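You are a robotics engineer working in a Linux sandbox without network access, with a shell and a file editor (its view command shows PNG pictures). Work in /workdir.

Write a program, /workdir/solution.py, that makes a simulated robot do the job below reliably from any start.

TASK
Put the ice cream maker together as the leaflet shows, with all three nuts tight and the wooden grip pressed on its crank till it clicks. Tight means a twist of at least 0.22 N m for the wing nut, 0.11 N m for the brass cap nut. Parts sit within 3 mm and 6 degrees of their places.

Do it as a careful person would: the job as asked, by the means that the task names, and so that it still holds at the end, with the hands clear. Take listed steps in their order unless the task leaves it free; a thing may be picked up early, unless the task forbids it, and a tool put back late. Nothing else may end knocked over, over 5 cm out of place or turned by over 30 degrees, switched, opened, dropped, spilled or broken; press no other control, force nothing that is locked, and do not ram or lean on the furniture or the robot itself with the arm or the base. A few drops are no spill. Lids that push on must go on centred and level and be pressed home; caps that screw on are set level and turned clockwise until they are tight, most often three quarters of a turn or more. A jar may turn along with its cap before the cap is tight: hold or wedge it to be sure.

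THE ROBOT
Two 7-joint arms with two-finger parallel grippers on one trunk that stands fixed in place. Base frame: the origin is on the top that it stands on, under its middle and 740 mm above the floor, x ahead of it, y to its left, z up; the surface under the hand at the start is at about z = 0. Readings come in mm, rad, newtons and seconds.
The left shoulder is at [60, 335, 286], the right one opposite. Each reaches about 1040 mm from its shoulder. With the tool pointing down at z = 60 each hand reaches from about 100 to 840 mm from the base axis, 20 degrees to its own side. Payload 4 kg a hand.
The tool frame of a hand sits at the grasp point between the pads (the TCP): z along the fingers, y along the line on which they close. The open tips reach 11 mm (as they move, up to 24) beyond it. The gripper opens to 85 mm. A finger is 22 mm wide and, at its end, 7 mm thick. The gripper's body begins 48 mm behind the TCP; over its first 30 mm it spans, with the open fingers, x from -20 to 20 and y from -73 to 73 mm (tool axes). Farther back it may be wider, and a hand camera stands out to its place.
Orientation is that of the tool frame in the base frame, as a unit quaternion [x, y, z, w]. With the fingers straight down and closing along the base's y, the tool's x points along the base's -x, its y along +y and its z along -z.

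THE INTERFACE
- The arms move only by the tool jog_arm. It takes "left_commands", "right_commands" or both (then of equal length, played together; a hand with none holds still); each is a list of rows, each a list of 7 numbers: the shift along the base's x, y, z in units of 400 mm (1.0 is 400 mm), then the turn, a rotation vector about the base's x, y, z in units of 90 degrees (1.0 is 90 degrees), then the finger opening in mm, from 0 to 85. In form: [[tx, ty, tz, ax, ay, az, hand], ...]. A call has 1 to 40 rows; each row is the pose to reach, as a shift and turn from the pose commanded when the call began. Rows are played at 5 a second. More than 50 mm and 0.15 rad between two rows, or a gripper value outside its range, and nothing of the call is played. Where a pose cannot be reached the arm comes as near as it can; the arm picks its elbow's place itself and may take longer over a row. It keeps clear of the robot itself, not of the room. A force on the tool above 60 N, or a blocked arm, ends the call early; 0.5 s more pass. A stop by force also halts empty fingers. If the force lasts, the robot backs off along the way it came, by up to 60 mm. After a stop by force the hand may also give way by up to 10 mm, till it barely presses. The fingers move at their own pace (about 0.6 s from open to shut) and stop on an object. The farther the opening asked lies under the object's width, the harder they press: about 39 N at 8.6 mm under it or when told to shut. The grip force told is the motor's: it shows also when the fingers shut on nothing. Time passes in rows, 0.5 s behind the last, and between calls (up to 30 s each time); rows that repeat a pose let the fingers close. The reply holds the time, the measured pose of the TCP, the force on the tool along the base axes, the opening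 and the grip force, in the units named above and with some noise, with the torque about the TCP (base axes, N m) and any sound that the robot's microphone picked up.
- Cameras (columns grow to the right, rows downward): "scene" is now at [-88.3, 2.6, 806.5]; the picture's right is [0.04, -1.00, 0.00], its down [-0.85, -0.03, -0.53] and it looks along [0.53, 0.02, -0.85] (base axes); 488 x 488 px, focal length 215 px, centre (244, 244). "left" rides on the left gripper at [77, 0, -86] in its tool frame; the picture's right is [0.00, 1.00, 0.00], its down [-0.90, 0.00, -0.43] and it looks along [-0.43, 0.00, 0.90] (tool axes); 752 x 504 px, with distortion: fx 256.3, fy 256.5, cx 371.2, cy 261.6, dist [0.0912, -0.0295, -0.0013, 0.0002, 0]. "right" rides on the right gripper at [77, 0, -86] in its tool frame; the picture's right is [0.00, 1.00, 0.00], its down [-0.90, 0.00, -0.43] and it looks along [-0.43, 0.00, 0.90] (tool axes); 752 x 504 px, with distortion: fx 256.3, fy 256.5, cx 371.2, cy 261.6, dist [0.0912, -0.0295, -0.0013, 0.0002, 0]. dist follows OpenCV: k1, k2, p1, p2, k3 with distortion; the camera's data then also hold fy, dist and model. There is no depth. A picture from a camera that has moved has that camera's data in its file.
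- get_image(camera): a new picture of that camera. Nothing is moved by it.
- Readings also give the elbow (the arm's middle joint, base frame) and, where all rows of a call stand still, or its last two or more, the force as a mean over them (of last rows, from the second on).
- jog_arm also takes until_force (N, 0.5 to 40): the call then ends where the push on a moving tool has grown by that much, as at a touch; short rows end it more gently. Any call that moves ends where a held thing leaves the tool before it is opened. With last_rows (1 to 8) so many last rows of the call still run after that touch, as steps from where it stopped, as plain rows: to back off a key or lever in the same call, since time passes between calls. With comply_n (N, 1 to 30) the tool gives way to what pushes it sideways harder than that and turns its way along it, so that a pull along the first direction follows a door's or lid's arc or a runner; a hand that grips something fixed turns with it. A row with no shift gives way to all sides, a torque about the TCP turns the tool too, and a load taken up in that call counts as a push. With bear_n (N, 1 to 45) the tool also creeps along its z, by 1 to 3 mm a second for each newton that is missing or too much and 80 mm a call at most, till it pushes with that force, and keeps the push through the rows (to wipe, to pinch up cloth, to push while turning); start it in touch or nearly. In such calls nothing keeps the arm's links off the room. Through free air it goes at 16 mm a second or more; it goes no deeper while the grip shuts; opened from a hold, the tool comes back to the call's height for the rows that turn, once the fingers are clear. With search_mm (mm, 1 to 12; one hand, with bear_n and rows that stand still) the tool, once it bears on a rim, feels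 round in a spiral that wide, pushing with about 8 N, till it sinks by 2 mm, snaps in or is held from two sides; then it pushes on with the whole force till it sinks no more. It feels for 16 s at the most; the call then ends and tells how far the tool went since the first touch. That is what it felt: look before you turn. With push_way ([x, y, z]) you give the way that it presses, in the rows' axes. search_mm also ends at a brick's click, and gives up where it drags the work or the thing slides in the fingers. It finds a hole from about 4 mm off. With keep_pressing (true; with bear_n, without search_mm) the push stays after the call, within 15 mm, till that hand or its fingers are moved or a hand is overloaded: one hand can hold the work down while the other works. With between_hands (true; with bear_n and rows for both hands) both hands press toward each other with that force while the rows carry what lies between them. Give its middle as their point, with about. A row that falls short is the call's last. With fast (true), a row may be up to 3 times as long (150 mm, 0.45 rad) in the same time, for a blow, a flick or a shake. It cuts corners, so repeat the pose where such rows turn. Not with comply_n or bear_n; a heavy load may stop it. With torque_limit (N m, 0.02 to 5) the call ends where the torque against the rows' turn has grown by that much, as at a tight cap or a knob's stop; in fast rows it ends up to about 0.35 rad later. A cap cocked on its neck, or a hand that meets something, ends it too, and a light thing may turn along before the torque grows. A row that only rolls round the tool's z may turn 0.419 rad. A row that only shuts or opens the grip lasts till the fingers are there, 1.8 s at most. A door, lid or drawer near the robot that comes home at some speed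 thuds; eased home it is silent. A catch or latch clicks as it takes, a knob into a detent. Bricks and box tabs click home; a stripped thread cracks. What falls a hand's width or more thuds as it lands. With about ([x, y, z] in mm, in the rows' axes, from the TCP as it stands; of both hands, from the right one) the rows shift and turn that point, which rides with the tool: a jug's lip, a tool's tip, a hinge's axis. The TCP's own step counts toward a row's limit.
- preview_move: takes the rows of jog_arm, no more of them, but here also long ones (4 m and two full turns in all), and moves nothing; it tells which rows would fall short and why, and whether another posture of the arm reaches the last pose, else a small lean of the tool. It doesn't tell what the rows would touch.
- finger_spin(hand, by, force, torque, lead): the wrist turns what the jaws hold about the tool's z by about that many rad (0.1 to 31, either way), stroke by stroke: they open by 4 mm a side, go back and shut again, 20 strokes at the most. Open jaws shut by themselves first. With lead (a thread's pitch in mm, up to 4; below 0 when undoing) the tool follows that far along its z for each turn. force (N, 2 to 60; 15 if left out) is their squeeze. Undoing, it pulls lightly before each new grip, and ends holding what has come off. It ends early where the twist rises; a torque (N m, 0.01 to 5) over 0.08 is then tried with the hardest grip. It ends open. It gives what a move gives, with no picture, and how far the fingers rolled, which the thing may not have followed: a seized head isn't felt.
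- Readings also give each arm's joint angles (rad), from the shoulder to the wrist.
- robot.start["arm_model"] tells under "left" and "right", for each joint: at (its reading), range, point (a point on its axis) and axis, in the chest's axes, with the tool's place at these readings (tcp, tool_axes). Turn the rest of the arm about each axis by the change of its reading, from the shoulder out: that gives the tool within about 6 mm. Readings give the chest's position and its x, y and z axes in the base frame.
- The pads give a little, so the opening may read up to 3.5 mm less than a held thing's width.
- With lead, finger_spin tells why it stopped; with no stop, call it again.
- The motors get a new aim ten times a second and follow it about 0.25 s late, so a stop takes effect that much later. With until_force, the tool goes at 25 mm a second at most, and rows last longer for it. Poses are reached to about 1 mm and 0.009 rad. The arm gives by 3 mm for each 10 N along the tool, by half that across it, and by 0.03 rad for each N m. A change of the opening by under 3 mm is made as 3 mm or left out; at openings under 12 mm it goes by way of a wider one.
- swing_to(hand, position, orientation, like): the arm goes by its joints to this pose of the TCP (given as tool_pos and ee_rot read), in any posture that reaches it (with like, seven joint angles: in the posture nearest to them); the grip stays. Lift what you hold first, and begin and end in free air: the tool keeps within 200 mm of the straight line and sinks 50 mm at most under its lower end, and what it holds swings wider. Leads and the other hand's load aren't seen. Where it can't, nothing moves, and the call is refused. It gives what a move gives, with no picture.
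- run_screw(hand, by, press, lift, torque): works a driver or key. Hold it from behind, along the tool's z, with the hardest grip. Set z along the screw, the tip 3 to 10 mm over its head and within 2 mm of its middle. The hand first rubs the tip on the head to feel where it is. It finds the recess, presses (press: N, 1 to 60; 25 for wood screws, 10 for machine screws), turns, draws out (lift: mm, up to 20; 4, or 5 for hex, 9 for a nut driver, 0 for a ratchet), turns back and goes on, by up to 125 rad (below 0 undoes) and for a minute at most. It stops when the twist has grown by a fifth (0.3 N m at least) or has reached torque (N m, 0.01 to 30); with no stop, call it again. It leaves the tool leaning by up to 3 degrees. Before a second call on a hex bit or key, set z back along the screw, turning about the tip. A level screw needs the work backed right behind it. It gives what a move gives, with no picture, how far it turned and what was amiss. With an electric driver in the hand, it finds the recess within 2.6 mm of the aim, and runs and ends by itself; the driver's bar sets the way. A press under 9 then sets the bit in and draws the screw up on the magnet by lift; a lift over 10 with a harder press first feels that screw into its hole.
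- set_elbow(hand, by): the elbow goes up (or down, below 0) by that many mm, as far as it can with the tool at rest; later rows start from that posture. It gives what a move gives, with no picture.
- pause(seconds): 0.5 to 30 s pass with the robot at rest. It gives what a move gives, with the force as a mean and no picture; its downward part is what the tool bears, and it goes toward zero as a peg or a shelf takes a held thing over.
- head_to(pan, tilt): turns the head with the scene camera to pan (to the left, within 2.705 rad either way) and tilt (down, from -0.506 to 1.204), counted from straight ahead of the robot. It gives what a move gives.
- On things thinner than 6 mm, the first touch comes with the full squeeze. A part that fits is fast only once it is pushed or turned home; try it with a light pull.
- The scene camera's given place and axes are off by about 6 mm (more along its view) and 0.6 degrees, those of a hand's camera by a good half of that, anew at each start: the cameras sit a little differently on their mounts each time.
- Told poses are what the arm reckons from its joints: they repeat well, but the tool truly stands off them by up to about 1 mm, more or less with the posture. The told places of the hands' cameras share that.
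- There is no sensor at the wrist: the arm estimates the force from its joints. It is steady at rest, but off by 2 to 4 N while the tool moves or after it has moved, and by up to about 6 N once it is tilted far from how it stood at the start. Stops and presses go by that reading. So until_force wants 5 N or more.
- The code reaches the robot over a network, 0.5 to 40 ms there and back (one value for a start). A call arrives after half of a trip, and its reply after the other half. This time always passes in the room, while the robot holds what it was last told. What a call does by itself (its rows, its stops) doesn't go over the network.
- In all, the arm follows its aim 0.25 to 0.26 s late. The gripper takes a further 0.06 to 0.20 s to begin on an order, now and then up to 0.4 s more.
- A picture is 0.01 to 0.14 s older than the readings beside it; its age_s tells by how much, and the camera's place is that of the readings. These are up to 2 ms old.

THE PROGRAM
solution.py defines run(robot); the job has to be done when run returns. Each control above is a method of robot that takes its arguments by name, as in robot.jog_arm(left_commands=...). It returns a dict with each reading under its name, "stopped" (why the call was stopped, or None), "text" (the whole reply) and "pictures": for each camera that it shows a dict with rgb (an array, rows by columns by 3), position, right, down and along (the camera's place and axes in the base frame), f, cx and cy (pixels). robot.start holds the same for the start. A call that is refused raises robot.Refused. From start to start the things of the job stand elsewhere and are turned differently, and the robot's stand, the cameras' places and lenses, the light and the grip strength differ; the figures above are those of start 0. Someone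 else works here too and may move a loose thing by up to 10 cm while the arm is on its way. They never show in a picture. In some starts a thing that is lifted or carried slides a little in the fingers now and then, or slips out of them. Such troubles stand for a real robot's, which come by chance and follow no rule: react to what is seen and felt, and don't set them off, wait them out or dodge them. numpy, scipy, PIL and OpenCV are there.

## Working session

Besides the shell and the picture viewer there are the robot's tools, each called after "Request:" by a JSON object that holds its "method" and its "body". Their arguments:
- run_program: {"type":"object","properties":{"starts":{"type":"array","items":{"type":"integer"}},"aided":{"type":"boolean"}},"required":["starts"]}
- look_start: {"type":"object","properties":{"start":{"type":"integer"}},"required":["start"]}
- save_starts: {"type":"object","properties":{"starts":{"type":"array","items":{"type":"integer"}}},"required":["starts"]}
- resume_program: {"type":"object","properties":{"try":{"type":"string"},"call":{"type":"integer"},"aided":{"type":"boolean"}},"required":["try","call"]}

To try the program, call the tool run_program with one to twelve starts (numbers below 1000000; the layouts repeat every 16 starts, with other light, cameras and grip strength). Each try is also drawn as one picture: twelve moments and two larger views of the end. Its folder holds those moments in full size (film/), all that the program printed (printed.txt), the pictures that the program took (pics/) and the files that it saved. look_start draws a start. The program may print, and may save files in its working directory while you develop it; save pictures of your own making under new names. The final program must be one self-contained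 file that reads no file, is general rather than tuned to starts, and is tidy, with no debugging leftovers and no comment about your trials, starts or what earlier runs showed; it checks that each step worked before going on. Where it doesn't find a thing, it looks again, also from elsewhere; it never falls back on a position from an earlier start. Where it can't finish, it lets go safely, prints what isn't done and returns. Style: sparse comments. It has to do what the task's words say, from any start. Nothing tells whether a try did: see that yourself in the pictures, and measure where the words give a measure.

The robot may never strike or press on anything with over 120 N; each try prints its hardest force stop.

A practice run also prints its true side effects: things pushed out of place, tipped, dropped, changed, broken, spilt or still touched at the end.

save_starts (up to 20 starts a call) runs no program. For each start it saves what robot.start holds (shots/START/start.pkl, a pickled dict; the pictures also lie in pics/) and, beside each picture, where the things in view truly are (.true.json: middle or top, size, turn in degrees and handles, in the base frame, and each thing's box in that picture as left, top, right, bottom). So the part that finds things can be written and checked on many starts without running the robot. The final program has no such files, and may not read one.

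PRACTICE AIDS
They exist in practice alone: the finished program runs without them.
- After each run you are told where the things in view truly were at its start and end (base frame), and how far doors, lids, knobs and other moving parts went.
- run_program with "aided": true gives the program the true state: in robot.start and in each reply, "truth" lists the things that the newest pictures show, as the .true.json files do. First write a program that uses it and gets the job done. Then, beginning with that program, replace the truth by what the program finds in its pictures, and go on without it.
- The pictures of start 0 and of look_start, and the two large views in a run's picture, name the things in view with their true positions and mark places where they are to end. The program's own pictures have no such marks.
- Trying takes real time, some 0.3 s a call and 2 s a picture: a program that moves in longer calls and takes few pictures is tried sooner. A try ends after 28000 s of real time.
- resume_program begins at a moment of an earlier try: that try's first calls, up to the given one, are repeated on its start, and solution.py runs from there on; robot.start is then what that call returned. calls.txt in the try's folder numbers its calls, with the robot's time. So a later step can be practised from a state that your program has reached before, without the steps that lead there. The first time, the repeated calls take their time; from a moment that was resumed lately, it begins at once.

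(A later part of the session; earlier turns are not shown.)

```bash
cd /workdir && cat src/l_job.py
```

```text
# ---------------------------------------------------------------- the job

class Job(Fitter):
    """The leaflet's steps."""

    label_side = 1

    def take_stock(self):
        for hand in self.hands:
            hand.move(up(hand.tool, max(365 - hand.tool[2, 3], 0)), within=12)
        # A part that a first survey has missed is looked for again when its turn comes.
        wanted = [self.pail, self.leaflet] if self.calibrated else [t for t in self.things if t not in self.boards]
        views = self.survey(wanted) + self.examine(self.pail)
        label = np.array([(30 * np.sin(a), 93 * np.cos(a / 3), z) for a, z in grid([-0.8, 0, 0.8], [65, 80, 95])])
        sides, plain = [self.pail.T, self.pail.T @ upright(0, np.pi)], []
        for T in sides:
            X = apply(T, label)
            shown = [sample(view.colour("pail"), view.project(X[view.shows(X, self.occluders(self.pail))]))
                     for view in views if unit(view.eye - X.mean(0)) @ T[:3, 1] > 0.15]
            plain.append(np.mean(np.concatenate([[0.5], *shown])))
        # The crank has to be held from outside, so it goes on facing away from the robot, and to the label afterwards.
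        self.pail.T = max(sides, key=lambda T: T[0, 1])
        self.label_side = np.sign(sides[np.argmin(plain)][:3, 1] @ self.pail.T[:3, 1])

    def centre_dasher(self, within):
        self.dasher.T = upright([*within.middle[:2], FOOT_Z], heading(self.dasher.T[:3, 0]))

    def put_can(self):
        hand, goal, _ = self.present(self.can, PAIL_MARKS)
        self.release(hand, self.feed(hand, goal, 20, 0, round_about(1.5)))

    def put_dasher(self):
        hand, goal, view = self.present(self.dasher, PAIL_MARKS)
        self.locate(self.can, view)
        goal = centred(goal, self.can.middle)
        self.feed(hand, goal, 145, 115, round_about(2.5), step=3)
        self.feed(hand, goal, 115, 20, round_about(1.5)[:1], step=5)
        self.release(hand, self.feed(hand, goal, 18, 0, round_about(1.5)))
        self.centre_dasher(self.can)

    def put_lid(self):
        hand, goal, view = self.present(self.lid, np.r_[ring(15, SHAFT_TOP, 8), ring(55, RIM_Z, 12)])
        self.locate(self.can, view)
        self.centre_dasher(self.can)
        shaft_top = shaft_end(view, self.can.middle, [(LID, hand.part)])
        self.feed(hand, centred(goal, shaft_top), 80, 48, round_about(2.2)[:7], step=2)
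        goal = centred(goal, self.can.middle)
        self.feed(hand, goal, 14, 2, round_about(1.2))
        hand.press(18)
        if hand.part[2, 3] > LID_Z + 4:
            raise Trouble("the lid does not go home")
        self.release(hand, goal)
        self.centre_dasher(self.lid)

    def put_frame(self):
        hand, goal, view = self.present(self.frame, LUG_MARKS)
        self.locate(self.lid, view)
        self.feed(hand, centred(goal, self.lid.middle), 52, 41, round_about(1.5))
        self.release(hand, self.feed(hand, goal, 39, 0, round_about(0.8, 0.3 * DEG)))

    def put_nut(self, nut):
        top, radius = (STUD_TOP, STUD_END) if nut.kind is wing_kind else (SHAFT_TOP, SHAFT_END)
        hand, goal, view = self.present(nut, ring(20, top, 12))
        goal = centred(goal, pin_top(view, np.r_[goal[:2, 3], top], radius, 4))
        self.release(hand, self.feed(hand, goal, 11, 0, round_about(1.0), step=1))

    def fit_wing_nut(self, nut):
        if not nut.built_in:
            self.put_nut(nut)
        hand = self.straddle(nut, self.hands)
        self.screw(hand, nut)
        hand.withdraw(50)
        self.confirm(nut, hand.look())

    def put_crank(self):
        hand, goal, view = self.present(self.crank, ring(20, CRANK_Z, 12))
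        goal = centred(goal, pin_top(view, apply(self.pail.T, SHAFT_TOP * EZ), SHAFT_END, 4))
        self.feed(hand, self.feed(hand, goal, 28, 19, round_about(1.2)), 16, 0, round_about(0.6, 11 * DEG))
        hand.move(turned(hand.tool, rotvec_of(goal @ inverse(hand.part)) * EZ, hand.part[:3, 3]), within=1)
        self.release(hand, goal)
        self.crank.T = upright(goal[:3, 3], heading(self.crank.T[:3, 0]))

    def fit_cap(self):
        if not self.cap.built_in:
            self.put_nut(self.cap)
        holder, angles, posture = self.bracing()
        hand = self.straddle(self.cap, [holder.other])
        holder.jaws(30)
        holder.travel(posture)
        self.locate_crank(holder.look())
        holder.move(back(self.cage(*angles), 30), within=1.5)
        if holder.line(self.cage(*angles), step=4, rest=2, until_force=8):
            raise Trouble("the fingers do not get round the crank's pin")
        holder.jaws(0)
        if holder.width < 4:
            raise Trouble("the crank's pin is not between the fingers")
        # Held level and pulled, the crank keeps the shaft's square in the middle of its play till the nut clamps it.
        droop = min(2.5 * (self.cap.T[2, 3] - THREADS[cap_kind].home), 8)
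        grasp, self.crank.T = inverse(self.crank.T) @ holder.tool, self.seats(self.crank)[0]
        holder.line(self.crank.T @ shifted(grasp, [4, 0, droop]), step=3, rest=2)
        self.screw(hand, self.cap, enough=1)
        holder.jaws(15)
        self.screw(hand, self.cap)
        hand.withdraw(50)
        holder.withdraw(30)
        self.confirm(self.cap, hand.look())

    def put_grip(self):
        hand, goal, view = self.present(self.grip, ring(25, CRANK_Z + PIN_TOP, 12))
        if not self.locate(self.crank, view):
            raise Trouble("the crank is not to be seen")
        goal = centred(goal, pin_top(view, apply(self.crank.T, [PIN_X, 0, PIN_TOP]), PIN_END, 3))
        self.release(hand, self.feed(hand, goal, 34, 1.5, round_about(1.2), step=1.2))

    def fit_grip(self):
        if not self.grip.built_in:
            self.sounds = ""
            self.put_grip()
        hand, tool = self.hover(self.grip, GRIP.points[:, 2].max() + tip_reach(0), 0, self.hands)
        hand.move(up(tool, 10), within=1.5)
        hand.line(up(tool, -4), step=1.5, until_force=6)
        for force in (20, 26, 33):
            hand.press(force)
            if "snap" in self.sounds or "click" in self.sounds:
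                break
        else:
            raise Trouble("the grip has not clicked")
        hand.line(back(hand.tool, STAND_OFF), step=15)
        hand.jaws(60)
        self.confirm(self.grip, hand.look())

    def aim_crank(self):
        """Pushes the crank round by its grip, with loose fingers, till it points to the pail's label."""
        if not self.grip.built_in:
            self.fit_grip()
        pinch = grip_kind.pinches[0]
        for _ in range(8):
            self.grip.T = upright(self.grip.T[:3, 3], heading(self.grip.middle - self.pail.middle))
            hand, tool = self.hover(self.grip, pinch.height, 46, self.hands, any_yaw=False)
            view = hand.look()
            self.find_pail(view)
            self.confirm(self.grip, view)
            miss = wrap(heading(self.label_side * self.pail.T[:3, 1]) - heading(self.grip.middle - self.pail.middle))
            if abs(miss) < 2.5 * DEG:
                return
            tool = centred(tool, self.grip.middle)
            hand.move(up(tool, 28), within=1.5)
            hand.ease(tool, step=3)
            hand.jaws(pinch.width + 3)
            slack = np.sign(miss) * 1.5 / PIN_X
            arc = np.linspace(0, np.clip(miss, -1.1, 1.1) + slack, 3 + int(10 * abs(miss)))[1:]
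            hand.trace([turned(tool, angle * EZ, self.pail.middle) for angle in arc], rest=2, until_force=10)
            done = rotvec_of(hand.tool @ inverse(tool))[2] - slack
            for part in (self.crank, self.grip):
                part.T = turned(part.T, done * EZ, self.pail.middle)
            hand.withdraw(46)
        raise Trouble("the crank does not stay where it is turned")

    def free(self, hand, anyhow=False):
        """Gets the hand empty and out of whatever it was in."""
        if hand.held is not None:
            hand.line(up(hand.tool, 15), step=5)
            self.check_hold(hand)
            thing, T, hanging = hand.held, hand.part, [-hand.hold[2, :3]] * anyhow
            if norm((T[:3, 3] - self.pail.middle)[:2]) < 150:
                hand.line(up(hand.tool, max(260 - thing.kind.lowest(T), 0)), step=8)
            spots = [poses[np.argsort(costs)] for poses, _, costs in self.stopovers(thing, T, more=hanging)]
            self.set_down(hand, np.concatenate(spots or [np.zeros((0, 4, 4))]))
        elif not hand.swing_clear(hand.q, hand.q, self.obstacles(), 20):
            hand.jaws(hand.width + 15)
            hand.line(back(hand.tool, 50), step=10)

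    def tidy_up(self, last):
        """Frees the hands; at the last also parks them, and lowers a part that cannot be carried off."""
        for hand in self.hands:
            for attempt in range(3):
                try:
                    if last and attempt == 2 and hand.held is not None:
                        hand.line(up(hand.tool, -hand.held.kind.lowest(hand.part) - 2), step=3, until_force=7)
                        self.let_go(hand)
                    self.free(hand, anyhow=attempt > 0)
                    if last:
                        hand.park()
                    break
                except Exception as trouble:
                    print(f"Trouble in freeing the {hand.side} hand: {trouble}")

    def steps(self):
        wing_nuts = [(f"tightening wing nut {k + 1}", functools.partial(self.fit_wing_nut, nut))
                     for k, nut in enumerate(self.wing_nuts)]
        return [("finding the parts", self.take_stock), ("putting the can in", self.put_can),
                ("putting the dasher in", self.put_dasher), ("pressing the lid on", self.put_lid),
                ("putting the frame on", self.put_frame), *wing_nuts, ("putting the crank on", self.put_crank),
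                ("tightening the cap nut", self.fit_cap), ("pressing the grip on", self.fit_grip),
                ("turning the crank to the label", self.aim_crank)]

    def manage(self, name, step):
        """Tries a step a few times; tells whether it worked."""
        failures = 0
        while failures < 10:
            try:
                if failures and self.pail.T is not None:
                    self.find_pail(self.examine(self.pail)[-1])
                step()
                return True
            except Exception as trouble:
                print(f"Trouble in {name}: {trouble}")
                failures += 4 if isinstance(trouble, Lost) else 1
                self.tidy_up(last=False)
        return False

    def assemble(self):
        steps = self.steps()
        while steps and self.manage(*steps[0]):
            steps.pop(0)
        self.tidy_up(last=True)
        print("Not done: " + ", ".join(name for name, _ in steps) if steps else "The ice cream maker is put together.")


def run(robot):
    Job(robot).assemble()
```

```bash
cd /workdir && cat src/h_cell.py && cat src/c_view.py
```

```text
# ---------------------------------------------------------------- keeping track of things

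SURVEY = {"right": [(400, -200, 0.3, -10), (610, -220, 0.6, -3)],
          "left": [(560, 80, 0.7, -10), (330, 150, 0.7, -10), (220, 120, 3.0, -10)]}
UNSEEN = Shape([box(-200, 1100, -900, 900, 0, 270)])
SEEN, PLAIN = 0.5, 0.72


class Thing:
    """T is its pose while it lies about or sits in the machine, and None while it is held or lost."""

    def __init__(self, kind):
        self.kind, self.T, self.built_in = kind, None, False
        self.failed_grasps, self.false_places = [], []

    @property
    def middle(self):
        return apply(self.T, self.kind.shape.middle)


class Cell:
    """The robot and what it knows of the table."""

    def __init__(self, robot):
        self.robot, self.reply, self.sounds = robot, robot.start, ""
        self.hands = [Hand(self, side) for side in HANDS]
        self.table, self.calibrated = None, False
        self.survey_turns = itertools.cycle((0, 1.3, -0.6, 0.6, -1.3))
        self.things = [Thing(kind) for kind in (
            pail_kind, leaflet_kind, can_kind, lid_kind, frame_kind, *board_kinds, crank_kind, dasher_kind,
            cap_kind, grip_kind, wing_kind, wing_kind)]
        (self.pail, self.leaflet, self.can, self.lid, self.frame, *self.boards, self.crank, self.dasher,
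         self.cap, self.grip) = self.things[:-2]
        self.wing_nuts = self.things[-2:]

    def about(self, *without):
        return [t for t in self.things if t.T is not None and t not in without]

    def obstacles(self, *without):
        found = [(t.kind.bulk, t.T) for t in self.about(*without)] + [(STAND, np.eye(4)), (KEEP_OUT, np.eye(4))]
        return found + [(UNSEEN, np.eye(4))] * (self.pail.T is None or self.leaflet.T is None)

    def occluders(self, *without):
        found = [(t.kind.bulk, t.T) for t in self.about(*without, *self.boards)]
        return found + [(h.held.kind.shape, h.part) for h in self.hands if h.held not in (None, *without)]

    def shift(self, thing, T):
        """Notes a new pose; what is built in goes along with the pail."""
        if thing.T is not None:
            T = thing.kind.twin(T, thing.T)
            for part in self.about() if thing is self.pail else ():
                if part.built_in:
                    part.T = T @ inverse(thing.T) @ part.T
        thing.T = T

    def seek(self, thing, views, around=None):
        """Searches the views for the thing, all over the table or near a place."""
        kind = thing.kind
        step = 8 if kind.radius > 150 else 4 if around is None or kind.radius > 45 else 2.5
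        low, high = (-60, -800), (980, 620)
        if around is not None:
            low, high = around[:2] - 130 - kind.radius, around[:2] + 130 + kind.radius
        inside = [t for t in self.things if t.built_in and thing is self.pail]
        beneath = [] if thing in self.boards else self.boards
        known = [(Shape(t.kind.shape.solids[1:]) if t in beneath else t.kind.shape, t.T)
                 for t in self.about(thing, *inside)]
        others = self.occluders(thing, *inside)
        scan = Scan(views, low, high, step, known, self.table)
        for place in thing.false_places if around is None else ():
            scan.allowed &= (norm((scan.places - place)[:, :2]) > 35).reshape(scan.size)
        score, T = search(kind, scan, others, wide=around is None)
        if thing.T is not None:
            same = fitted(kind, thing.T, best_views(kind, thing.T, views, others), others, glare=0.4)
            score, T = same if same[0] + 0.15 * (around is None) > score else (score, T)
        if score < 0.45 and (score < 0.3 or support(kind.shape, T, views, others) < 0.65):
            return 0.0
        self.shift(thing, T)
        return score

    def seek_boards(self, views):
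        """The boards differ only in their rests: the better match of the two is taken first."""
        found = []
        for board in self.boards:
            found.append((self.seek(board, views), board.T))
            board.T = None
        first = int(found[1][0] > found[0][0])
        self.boards[first].T = found[first][1]
        self.seek(self.boards[1 - first], views)

    def overview(self, turn_by):
        """Pictures of the whole table from both hands and from the head."""
        views = []
        for hand in self.hands[::-1]:
            hand.other.park()
            hand.jaws(85)
            own = []
            for x, y, yaw, lean in SURVEY[hand.side]:
                if any(hand.reach(tool_down([x, y, z], yaw + turn_by, lean * DEG)) for z in (335, 365)):
                    own.append(hand.look())
            hand.park()
            own.append(hand.look())
            views += own if self.calibrated else hand.calibrate(own)
        self.calibrated = True
        self.reply = self.robot.head_to(pan=0.0, tilt=1.05)
        picture = self.robot.get_image(camera="scene")["pictures"]["scene"]
        robot = [(STAND, np.eye(4))] + [hand.as_obstacle() for hand in self.hands]
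        scene = View(picture, told_camera(picture), robot=robot)
        scene.tint = table_tint([scene])
        return views, scene

    def survey(self, wanted):
        """Finds all that lies about, and looks again from elsewhere while a wanted thing is missing."""
        for turn_by in itertools.islice(self.survey_turns, 3):
            views, scene = self.overview(turn_by)
            if self.table is None:
                self.table = find_table([*views, scene])
            for thing in self.things:
                if thing.T is not None and not thing.built_in and not self.follow(thing, views):
                    self.seek(thing, views)
                elif thing in self.boards and all(board.T is None for board in self.boards):
                    self.seek_boards([*views, scene])
                elif thing.T is None:
                    self.seek(thing, [*views, scene] if thing.kind.radius > 150 else views)
            missing = [t for t in wanted if t.T is None]
            if not missing:
                return views
            missing[0].false_places.clear()
        raise Lost(f"the {missing[0].kind.name} is not to be found")

    def follow(self, thing, views):
        """Corrects the thing's pose if the views show it about where it was."""
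        kind = thing.kind
        others = self.occluders(thing)
        views = best_views(kind, thing.T, views, others)
        if not views:
            return False
        T = slide(kind.shape, thing.T, views, spread(8, 1.5), others)[1]
        score, T = max((fitted(kind, start, views, others) for start in (thing.T, T)), key=lambda fit: fit[0])
        if score > SEEN:
            self.shift(thing, T)
            return True
        return False

    def floors(self, X, inset=0.0):
        """The height of the table, board or rest under each point."""
        heights = np.zeros(len(X))
        for board in set(self.about()) & set(self.boards):
            local = apply(inverse(board.T), X)[:, :2]
            for low, high in board.kind.shape.bounds[1:]:
                over = np.all((local > low[:2] + inset) & (local < high[:2] - inset), 1)
                heights = np.maximum(heights, over * high[2])
        return heights

    def settle(self, thing, views):
        """Refits the thing as it would rest on what is under it."""
        kind, T, others = thing.kind, thing.T, self.occluders(thing)
        rests = [(T[:3, :3] @ kind.likes(rest, T[2, :3]), 0.025 * rank)
                 for rank, some in enumerate(kind.rests) for rest in some]
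        starts = [(turned(T, unit(np.cross(rest, EZ)) * between(rest, EZ), thing.middle), handicap)
                  for rest, handicap in rests if between(rest, EZ) < 600 * DEG / kind.radius]
        sight = thing.middle - views[-1].eye
        fits = [(0.0, T)]
        for (start, handicap), floor in itertools.product(
                [*starts, (T, 0.03 if kind.radius > 18 else 0.1)], np.unique(self.floors(apply(T, kind.skin)))):
            drop = floor - kind.lowest(start)
            if abs(drop) < 9:
                fit = pinpoint(kind, shifted(start, sight * drop / sight[2]), views, others)
                fit = up(fit, floor - kind.lowest(fit))
                X = apply(fit, kind.skin)
                sunk = np.max(self.floors(X, 4) - X[:, 2]) > 2.5
                fits.append((likeness(kind, fit, views, others) - handicap - 0.15 * sunk, fit))
        self.shift(thing, max(fits, key=lambda fit: fit[0])[1])

    def notice(self, view, *without):
        """Catches up with loose things that are in plain view and no longer where they were."""
        for thing in self.about(*without, self.leaflet, *self.boards):
            if thing.built_in or norm(thing.middle - view.eye) > 400:
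                continue
            others = self.occluders(thing)
            plain = view.shows(apply(thing.T, thing.kind.skin[::4]), others).mean() > 0.75
            if plain and likeness(thing.kind, thing.T, [view], others) < 0.2 and not self.follow(thing, [view]):
                self.seek(thing, [view], thing.middle)

    def viewpoints(self, thing):
        """Poses from which a hand camera sees the thing, with their hands, the best first."""
        X = apply(thing.T, thing.kind.skin[::len(thing.kind.skin) // 30])
        distance = 140 + 1.3 * thing.kind.radius
        options = []
        empty = [hand for hand in self.hands if hand.held is None]
        for hand, yaw, lean, far in itertools.product(empty, np.arange(12) * 30 * DEG, (-10, 10, 30), (1, 1.5)):
            T = tool_down(0, yaw, lean * DEG)
            camera = T @ hand.mount
            T = shifted(T, thing.middle - apply(camera, far * distance * unit([0, -0.18, 1])))
            cost = hand.arm.postures(T, np.array([-0.5, 0, 0.5]))[1]
            if len(cost):
                eye = apply(T, hand.mount[:3, 3])
                hidden = np.any([shape.hides(apply(inverse(U), X), apply(inverse(U), eye))
                                 for shape, U in [(STAND, np.eye(4)), *self.occluders(thing)]], 0).mean()
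                options.append((cost[0] + 6 * hidden + 2 * far + gap(T, hand.tool)[0] / 600, hand, T))
        return [option[1:] for option in sorted(options, key=lambda option: option[0])]

    def look_at(self, thing, views=()):
        """A close view of the thing from a direction that the given views do not have."""
        for hand, T in self.viewpoints(thing):
            sight = thing.middle - apply(T, hand.mount[:3, 3])
            if all(between(sight, thing.middle - v.eye) > 25 * DEG for v in views):
                if is_clear(*carried(hand_balls(84) + [0, 0, 0, 12], T), self.obstacles()):
                    hand.other.park()
                    if hand.reach(T):
                        hand.jaws(85)
                        return hand.look()
        if len(views) > 1:
            return self.look_at(thing, views[1:])
        raise Trouble(f"no place from which to see the {thing.kind.name}")

    def study(self, thing, views):
        """Takes the thing's pose from the newest close views; gives those that still hold."""
        kind, newest = thing.kind, views[-1:]
        self.notice(newest[0], thing)
        for some in (views[-3:], newest):
            if (self.follow(thing, some) if kind.radius > 45 else self.seek(thing, some, thing.middle)):
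                self.settle(thing, some)
                if support(kind.shape, thing.T, newest, self.occluders(thing)) > SEEN:
                    return some
        if not self.seek(thing, newest, thing.middle):
            return []
        self.settle(thing, newest)
        return newest

    def examine(self, thing):
        """Looks closely from two sides; gives the views."""
        views, taken = [], []
        for _ in range(6):
            if thing.T is None:
                self.survey([thing])
            taken.append(self.look_at(thing, taken[-3:]))
            views = self.study(thing, views + taken[-1:])
            if len(views) > 1:
                return views
            if not views and thing is not self.pail:
                thing.false_places.append(thing.middle)
                thing.T = None
            elif not views:
                self.survey([thing])
        raise Lost(f"the {thing.kind.name} is not to be made out")

# ---------------------------------------------------------------- pictures

NOMINAL_MOUNT = pose([77, 0, -86.5], axes([-0.4297, 0, 0.903], EY))

# Straight stretches of one open finger's outline, in the tool frame: from, to, points on it.
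FINGER_EDGES = (
    (6.40, -42.61, 10.72, -6.90, -42.60, 10.62, 5),
    (-10.53, -42.60, 6.67, -10.65, -42.58, -24.95, 8),
    (10.04, -48.03, 8.91, 9.88, -43.36, 9.13, 3),
    (7.25, -55.97, -22.40, 7.14, -55.96, -7.69, 6),
    (7.20, -66.58, -33.27, 7.15, -61.75, -31.46, 4),
    (12.15, -72.15, -55.05, 12.25, -73.70, -42.18, 8),
    (17.10, -30.41, -48.15, 17.26, -21.86, -58.16, 8),
    (10.35, -14.35, -48.63, 10.40, -8.62, -48.66, 5),
    (10.37, -6.88, -48.90, 10.31, -1.30, -50.37, 4),
    (12.20, -69.40, -34.84, 12.13, -67.47, -34.63, 2),
    (12.25, -73.67, -38.92, 12.11, -71.40, -35.52, 3),
    (16.04, -52.84, -35.87, 11.84, -53.77, -28.92, 3),
    (7.99, -22.11, -53.34, 8.91, -17.70, -51.00, 4),
)
USUAL_TINT = np.array([-0.07, -0.16])
HUE_AND_LIGHT = np.c_[1.6 * (np.eye(3) - 1 / 3), np.full(3, 1 / 3)].astype(np.float32)


# Ranges of View.tones, counted from those of the table.
COLOURS = {
    "table": ((-0.02, 0.02), (-0.02, 0.02), (-0.6, 0.4)),
    "pail": ((-0.25, -0.11), (-0.12, 0.04), (-2.0, 0.1)),
    "red": ((0.55, 1.5), (-0.1, 0.2), (-1.8, 0.0)),
    "steel": ((0.03, 0.11), (0.12, 0.25), (-1.2, 0.8)),
    "dull": ((0.05, 0.13), (0.04, 0.2), (-1.2, 0.1)),
    "bright": ((0.03, 0.09), (0.12, 0.25), (-0.2, 0.8)),
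    "dark": ((0.0, 0.12), (0.11, 0.25), (-2.0, -0.5)),
    "brass": ((0.1, 0.5), (-2.0, -0.33), (-1.0, 0.8)),
    "beech": ((0.16, 0.34), (-0.3, -0.16), (-0.4, 0.6)),
    "board": ((0.19, 0.3), (-0.18, 0.0), (-0.6, 0.4)),
    "paper": ((0.06, 0.12), (0.03, 0.09), (-0.1, 0.7)),
}
PALE = ("steel", "dull", "bright", "paper")


def sample(image, uv):
    return map_coordinates(image, [uv[..., 1], uv[..., 0]], order=1, mode="nearest")


def told_camera(picture):
    return pose(picture["position"], axes(picture["along"], picture["right"]))


class View:
    """A picture with its camera's pose; for a hand camera also the tool's pose and opening."""

    def __init__(self, picture, camera, tool=None, width=85.0, robot=(), tint=USUAL_TINT):
        self.picture, self.camera, self.tool, self.width = picture, camera, tool, width
        self.robot, self.tint = robot, tint
        self.eye = camera[:3, 3]
        self.rgb = picture["rgb"]
        self.size = np.array(self.rgb.shape[1::-1])
        self.f = np.array([picture["f"], picture.get("fy", picture["f"])])
        self.centre = np.array([picture["cx"], picture["cy"]]) - 0.5
        self.dist = np.array(picture.get("dist", np.zeros(5)), float)
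        self.gripper = None if tool is None else gripper_shape(round(width))
        self.cache = {}

    def project(self, X, camera=None):
        camera = self.camera if camera is None else camera
        c = (X - camera[:3, 3]) @ camera[:3, :3]
        depth = np.maximum(c[..., 2], 1e-3)
        x, y = np.clip(c[..., 0] / depth, -1.8, 1.8), np.clip(c[..., 1] / depth, -1.4, 1.4)
        k1, k2, p1, p2 = self.dist[:4]
        r = x * x + y * y
        g = 1 + k1 * r + k2 * np.minimum(r, 3.2) ** 2
        return self.centre + self.f * np.stack([x * g + 2 * p1 * x * y + p2 * (r + 2 * x * x),
                                                y * g + p1 * (r + 2 * y * y) + 2 * p2 * x * y], -1)

    def inside(self, uv, border=4):
        return np.all((uv > border) & (uv < self.size - 1 - border), -1)

    def cover(self, things):
        """For each pixel, about how far away the nearest of these things is."""
        depth = np.full(self.rgb.shape[:2], np.inf, np.float32)
        patches = []
        for shape, T in things:
            for skin in shape.skins:
                X = apply(T, skin)
                X = X[(X - self.eye) @ self.camera[:3, 2] > 0.3 * norm(X - self.eye)]
                if len(X) > 3:
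                    patches.append((norm(X - self.eye).min(), cv2.convexHull(self.project(X).astype(np.int32))))
        for distance, hull in sorted(patches, key=lambda patch: -patch[0]):
            cv2.fillConvexPoly(depth, hull, float(distance))
        return cv2.erode(depth, np.ones((5, 5)))

    def robot_cover(self):
        return self.cover(self.robot)

    def before(self, X, depth):
        """Which points are in the picture and nearer than depth, and their pixels."""
        uv = self.project(X)
        free = self.inside(uv) & ((X - self.eye) @ self.camera[:3, 2] > 15)
        u, v = np.round(uv[free]).astype(int).T
        free[free] = norm(X[free] - self.eye) < depth[v, u]
        return free, uv

    def shows(self, X, others=()):
        """Which points are in the picture and not hidden by the robot or by other things."""
        free = self.before(X, self.robot_cover)[0]
        blockers = list(others) if self.tool is None else [(self.gripper, self.tool), *others]
        for shape, T in blockers:
            into = inverse(T)
            free[free] = ~shape.hides(apply(into, X[free]), apply(into, self.eye), -0.4)
        return free

    def tones(self):
        """Logarithms of red over green, blue over green, and green."""
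        c = np.log(cv2.GaussianBlur(self.rgb.astype(np.float32), (0, 0), 0.8) + 4)
        return np.dstack([c[..., 0] - c[..., 1], c[..., 2] - c[..., 1], c[..., 1]])

    def colour(self, name):
        """How well each pixel fits one of COLOURS."""
        if name not in self.cache:
            some = self.tones[::4, ::4]
            table = some[(norm(some[..., :2] - self.tint) < 0.03) & (some[..., 2] > 4.2), 2]
            light = np.median(table) if len(table) > 500 else 5.1
            tones = self.tones - np.float32([*self.tint, light])
            low, high = np.float32(COLOURS[name]).T
            # A clipped channel only bounds the hue from one side.
            red, green, blue = np.split(np.float32(0.2) * (self.rgb > 247), 3, 2)
            low = low - red * np.float32([1, 0, 0])
            if name in PALE:
                low, high = low - blue * np.float32([0, 1, 0]), high + green * np.float32([1, 1, 0])
            beyond = np.maximum(np.maximum(low - tones, tones - high), 0) / np.float32([0.035, 0.035, 0.2])
            self.cache[name] = np.exp(-0.5 * np.sum(beyond ** 2, 2))
        return self.cache[name]

    def tensor(self, blur):
        """Products of the colour gradients, with changes of hue counted more than of light."""
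        if blur not in self.cache:
            c = cv2.GaussianBlur(self.rgb.astype(np.float32), (0, 0), blur)
            scale = np.hypot(blur, 1) / 8 / (cv2.GaussianBlur(c, (0, 0), 6) + 25)
            gx, gy = (cv2.Sobel(c, -1, i, 1 - i) * scale @ HUE_AND_LIGHT for i in (1, 0))
            self.cache[blur] = np.dstack([(a * b).sum(2) for a, b in ((gx, gx), (gx, gy), (gy, gy))])
        return self.cache[blur]

    def edge(self, uv, n, blur=0.7):
        """Strength of an edge that crosses the normals n at the pixels uv."""
        flat = uv.reshape(-1, uv.shape[-2], 2).astype(np.float32)
        J = cv2.remap(self.tensor(blur), flat, None, cv2.INTER_LINEAR).reshape(*uv.shape[:-1], 3)
        x, y = n[..., 0], n[..., 1]
        across = J[..., 0] * x * x + 2 * J[..., 1] * x * y + J[..., 2] * y * y
        return np.sqrt(np.maximum(across - 1.5 * (J[..., 0] + J[..., 2] - across), 0))

    def contour(self, shape, T, others=(), step=3.0):
        """The shape's visible edge points (base frame), their pixels and normals there."""
        eye = apply(inverse(T), self.eye)
        X, along = shape.outline(eye, step * norm(eye - shape.points.mean(0)) / self.f[0])
        X, along = apply(T, X), along @ T[:3, :3].T
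        free = self.shows(X, others)
        X, along = X[free], along[free]
        uv = self.project(X)
        return X, uv, unit(self.project(X + 0.1 * along) - uv)[:, ::-1] * [1, -1]


def table_tint(views):
    """The table's hue as one camera shows it: the one that has the boards' hue beside it."""
    X = grid(np.arange(100.0, 700, 6), np.arange(-350.0, 350, 6), [0])
    hues = np.concatenate([v.tones[tuple(v.project(X[v.shows(X)]).astype(int).T[::-1])][:, :2] for v in views])
    bins = np.arange(-0.7025, 0.7, 0.005)
    votes = np.histogram2d(*hues.T, [bins, bins])[0]
    boards = np.roll(cv2.GaussianBlur(votes, (0, 0), 7), (-44, 10), (0, 1))
    tints = grid(bins[1:], bins[1:]) - 0.0025
    votes = cv2.GaussianBlur(votes, (0, 0), 3) * np.sqrt(boards + 0.01)
    return tints[(votes.ravel() * np.exp(-(norm(tints - USUAL_TINT) / 0.3) ** 2)).argmax()]


def finger_mount(views):
    """Where a hand camera sits in the tool frame, from the outline of its open fingers."""
    ends = np.array(FINGER_EDGES)
    X = np.concatenate([np.linspace(e[:3], e[3:6], int(e[6])) for e in ends])
    along = np.repeat(unit(ends[:, 3:6] - ends[:, :3]), ends[:, 6].astype(int), 0)
    X, along = np.r_[X, X * [1, -1, 1]], np.r_[along, along * [-1, 1, -1]]
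    grey = np.mean([cv2.cvtColor(v.rgb, cv2.COLOR_RGB2GRAY) for v in views], 0, dtype=np.float32)

    def mount(x):
        return NOMINAL_MOUNT @ pose(x[:3], turn(x[3:6]))

    def pixels(x, points=X):
        return views[0].project(points, mount(x))

    x = np.zeros(7)
    n = unit(pixels(x, X + 0.1 * along) - pixels(x))[:, ::-1] * [1, -1]
    shifts = grid(np.arange(-12.0, 12.1), np.arange(-12.0, 12.1), np.arange(-22.0, 22.1))
    uv = views[0].project(X - (shifts @ NOMINAL_MOUNT[:3, :3].T)[:, None], NOMINAL_MOUNT)
    soft = cv2.GaussianBlur(np.sqrt(grey), (0, 0), 1.5)
    contrast = np.clip(sample(soft, uv + 2.5 * n) - sample(soft, uv - 2.5 * n), -1, 2)
    x[:3] = shifts[contrast.sum(1).argmax()]
    grey = cv2.GaussianBlur(grey, (0, 0), 0.8)
    for reach in (6, 3, 2):
        uv, s = pixels(x), np.arange(-reach - 1, reach + 1.01, 0.25)
        line = uv[:, None] + s[:, None] * n[:, None]
        profile = sum(sample(grey, line + k * (n[:, ::-1] * [1, -1])[:, None]) for k in (-1, 0, 1)) / 3
        rise = profile[:, 8:] - profile[:, :-8]
        top = rise.max(1, keepdims=True)
        weight = np.exp((rise - top) / (0.08 * np.abs(top) + 1e-6))
        found = uv + n * (weight @ s[4:-4] / weight.sum(1))[:, None]
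        good = (top[:, 0] > np.maximum(12, rise[:, [0, -1]].max(1))) & views[0].inside(uv)

        def misses(y):
            across = (np.sum((pixels(y) - found) * n, 1) + y[6])[good]
            return np.r_[across / 0.3, y[:3] / 6, y[3:6] / 0.006, y[6] / 0.5]

        x = least_squares(misses, x, loss="cauchy", x_scale=[1, 1, 1, 0.01, 0.01, 0.01, 1]).x
    if np.sum(np.abs(misses(x)[:-7]) < 3) < 0.6 * views[0].inside(pixels(x)).sum():
        raise Trouble("the fingers are not to be made out in the pictures")
    return mount(x)


# ---------------------------------------------------------------- fitting shapes to pictures

EDGE = 0.02


def moved_by(T, x):
    return pose(T[:3, 3] + x[:3], turn(x[3:6]) @ T[:3, :3])


def support(shape, T, views, others=()):
    """The share of the shape's visible outline that lies on edges of the pictures."""
    hits = []
    for view in views:
        X, uv, n = view.contour(shape, T, others)
        if len(X):
            line = uv[:, None] + np.array([-3.0, -0.7, 0, 0.7, 3])[:, None] * n[:, None]
            e = view.edge(line, n[:, None])
            peak = e[:, 1:4].max(1)
            hits.append(np.clip((peak - e[:, [0, 4]].min(1)) / EDGE, 0, 1))
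    hits = np.concatenate(hits) if hits else []
    return float(np.sum(hits) / (len(hits) + 8))


def refine(shape, T, views, prior, others=(), reaches=(6, 4, 3, 2, 1.5)):
    """Moves the pose till the shape's outline lies on the pictures' edges.

    prior(T) gives residuals, in standard deviations, for what else is known of the pose.
    """
    for reach in reaches:
        seen = []
        s = np.arange(-reach - 0.5, reach + 0.51, 0.5)
        for view in views:
            X, uv, n = view.contour(shape, T, others)
            if len(X) < 4:
                continue
            line = uv[:, None] + s[:, None] * n[:, None]
            side = (n[:, ::-1] * [1, -1])[:, None]
            e = sum(view.edge(line + k * side, n[:, None]) for k in (-1.2, 0, 1.2)) / 3
            before, mid, after = e[:, :-2], e[:, 1:-1], e[:, 2:]
            peaks = (mid >= before) & (mid > after) & (mid > 0.35 * EDGE)
            value = peaks * mid / (mid + 2 * EDGE) * np.exp(-(s[1:-1] / reach) ** 2)
            k = (np.arange(len(X)), value.argmax(1))
            bend = np.minimum(before[k] - 2 * mid[k] + after[k], -1e-9)
            offset = s[1:-1][k[1]] + 0.25 * np.clip((before[k] - after[k]) / bend, -1, 1)
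            weight = peaks[k] * np.minimum(mid[k] / (1.5 * EDGE), 1)
            seen.append((view, apply(inverse(T), X), uv + offset[:, None] * n, n, weight))
        if not seen:
            break
        weight = np.concatenate([item[4] for item in seen])

        def misses(x):
            U = moved_by(T, x)
            return np.concatenate([np.sum((v.project(apply(U, X)) - uv) * n, 1)
                                   for v, X, uv, n, _ in seen] + [prior(U)])

        for _ in range(3):
            r = misses(np.zeros(6))
            steps = np.diag([0.05] * 3 + [5e-4] * 3)
            J = np.stack([(misses(d) - r) / d.max() for d in steps], 1)
            w = np.ones(len(r))
            w[:len(weight)] = 0.5 * weight / (1 + (r[:len(weight)] / (0.3 * reach)) ** 2)
            H = J.T @ (J * w[:, None]) + np.diag([0.02] * 3 + [20.0] * 3)
            T = moved_by(T, -np.linalg.solve(H, J.T @ (w * r)))
    return T


def snugness(shape, T, views, others=()):
    """How well the outline keeps to the very ridges of the edges; stricter than support."""
    values = [0.0]
    for view in views:
        U = refine(shape, T, [view], near(T, np.array([2, 2, 0.2]), 0.02), others, (2, 1.5))
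        X, uv, n = view.contour(shape, U, others, 2)
        if len(X):
            e = view.edge(uv[:, None] + np.arange(-3, 3.1)[:, None] * n[:, None], n[:, None])
            values += list((e[:, 3] / (e.max(1) + 0.5 * EDGE)) ** 3)
    return float(np.mean(values))


def slide(shape, T, views, shifts, others=(), blur=1.5):
    """The best of these shifts of the pose, and how well the outline meets edges there."""
    total, count = np.zeros(len(shifts)), 8
    for view in views:
        X, _, n = view.contour(shape, T, others, step=4.0)
        if len(X):
            e = view.edge(view.project(X + shifts[:, None]), n, blur)
            total += (e / (e + 1.5 * EDGE)).sum(1)
            count += len(X)
    k = total.argmax()
    return total[k] / count, shifted(T, shifts[k])


def spread(radius, step, heights=(0.0,)):
    line = np.arange(-round(radius / step), round(radius / step) + 1) * step
    shifts = grid(line, line, heights)
    return shifts[norm(shifts[:, :2]) <= radius + 0.1]


def near(T0, shift, angle):
    """A prior: within these deviations of T0, along and about the base axes."""
    return lambda T: np.r_[(T[:3, 3] - T0[:3, 3]) / shift, rotvec_of(T @ inverse(T0)) / angle]
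```

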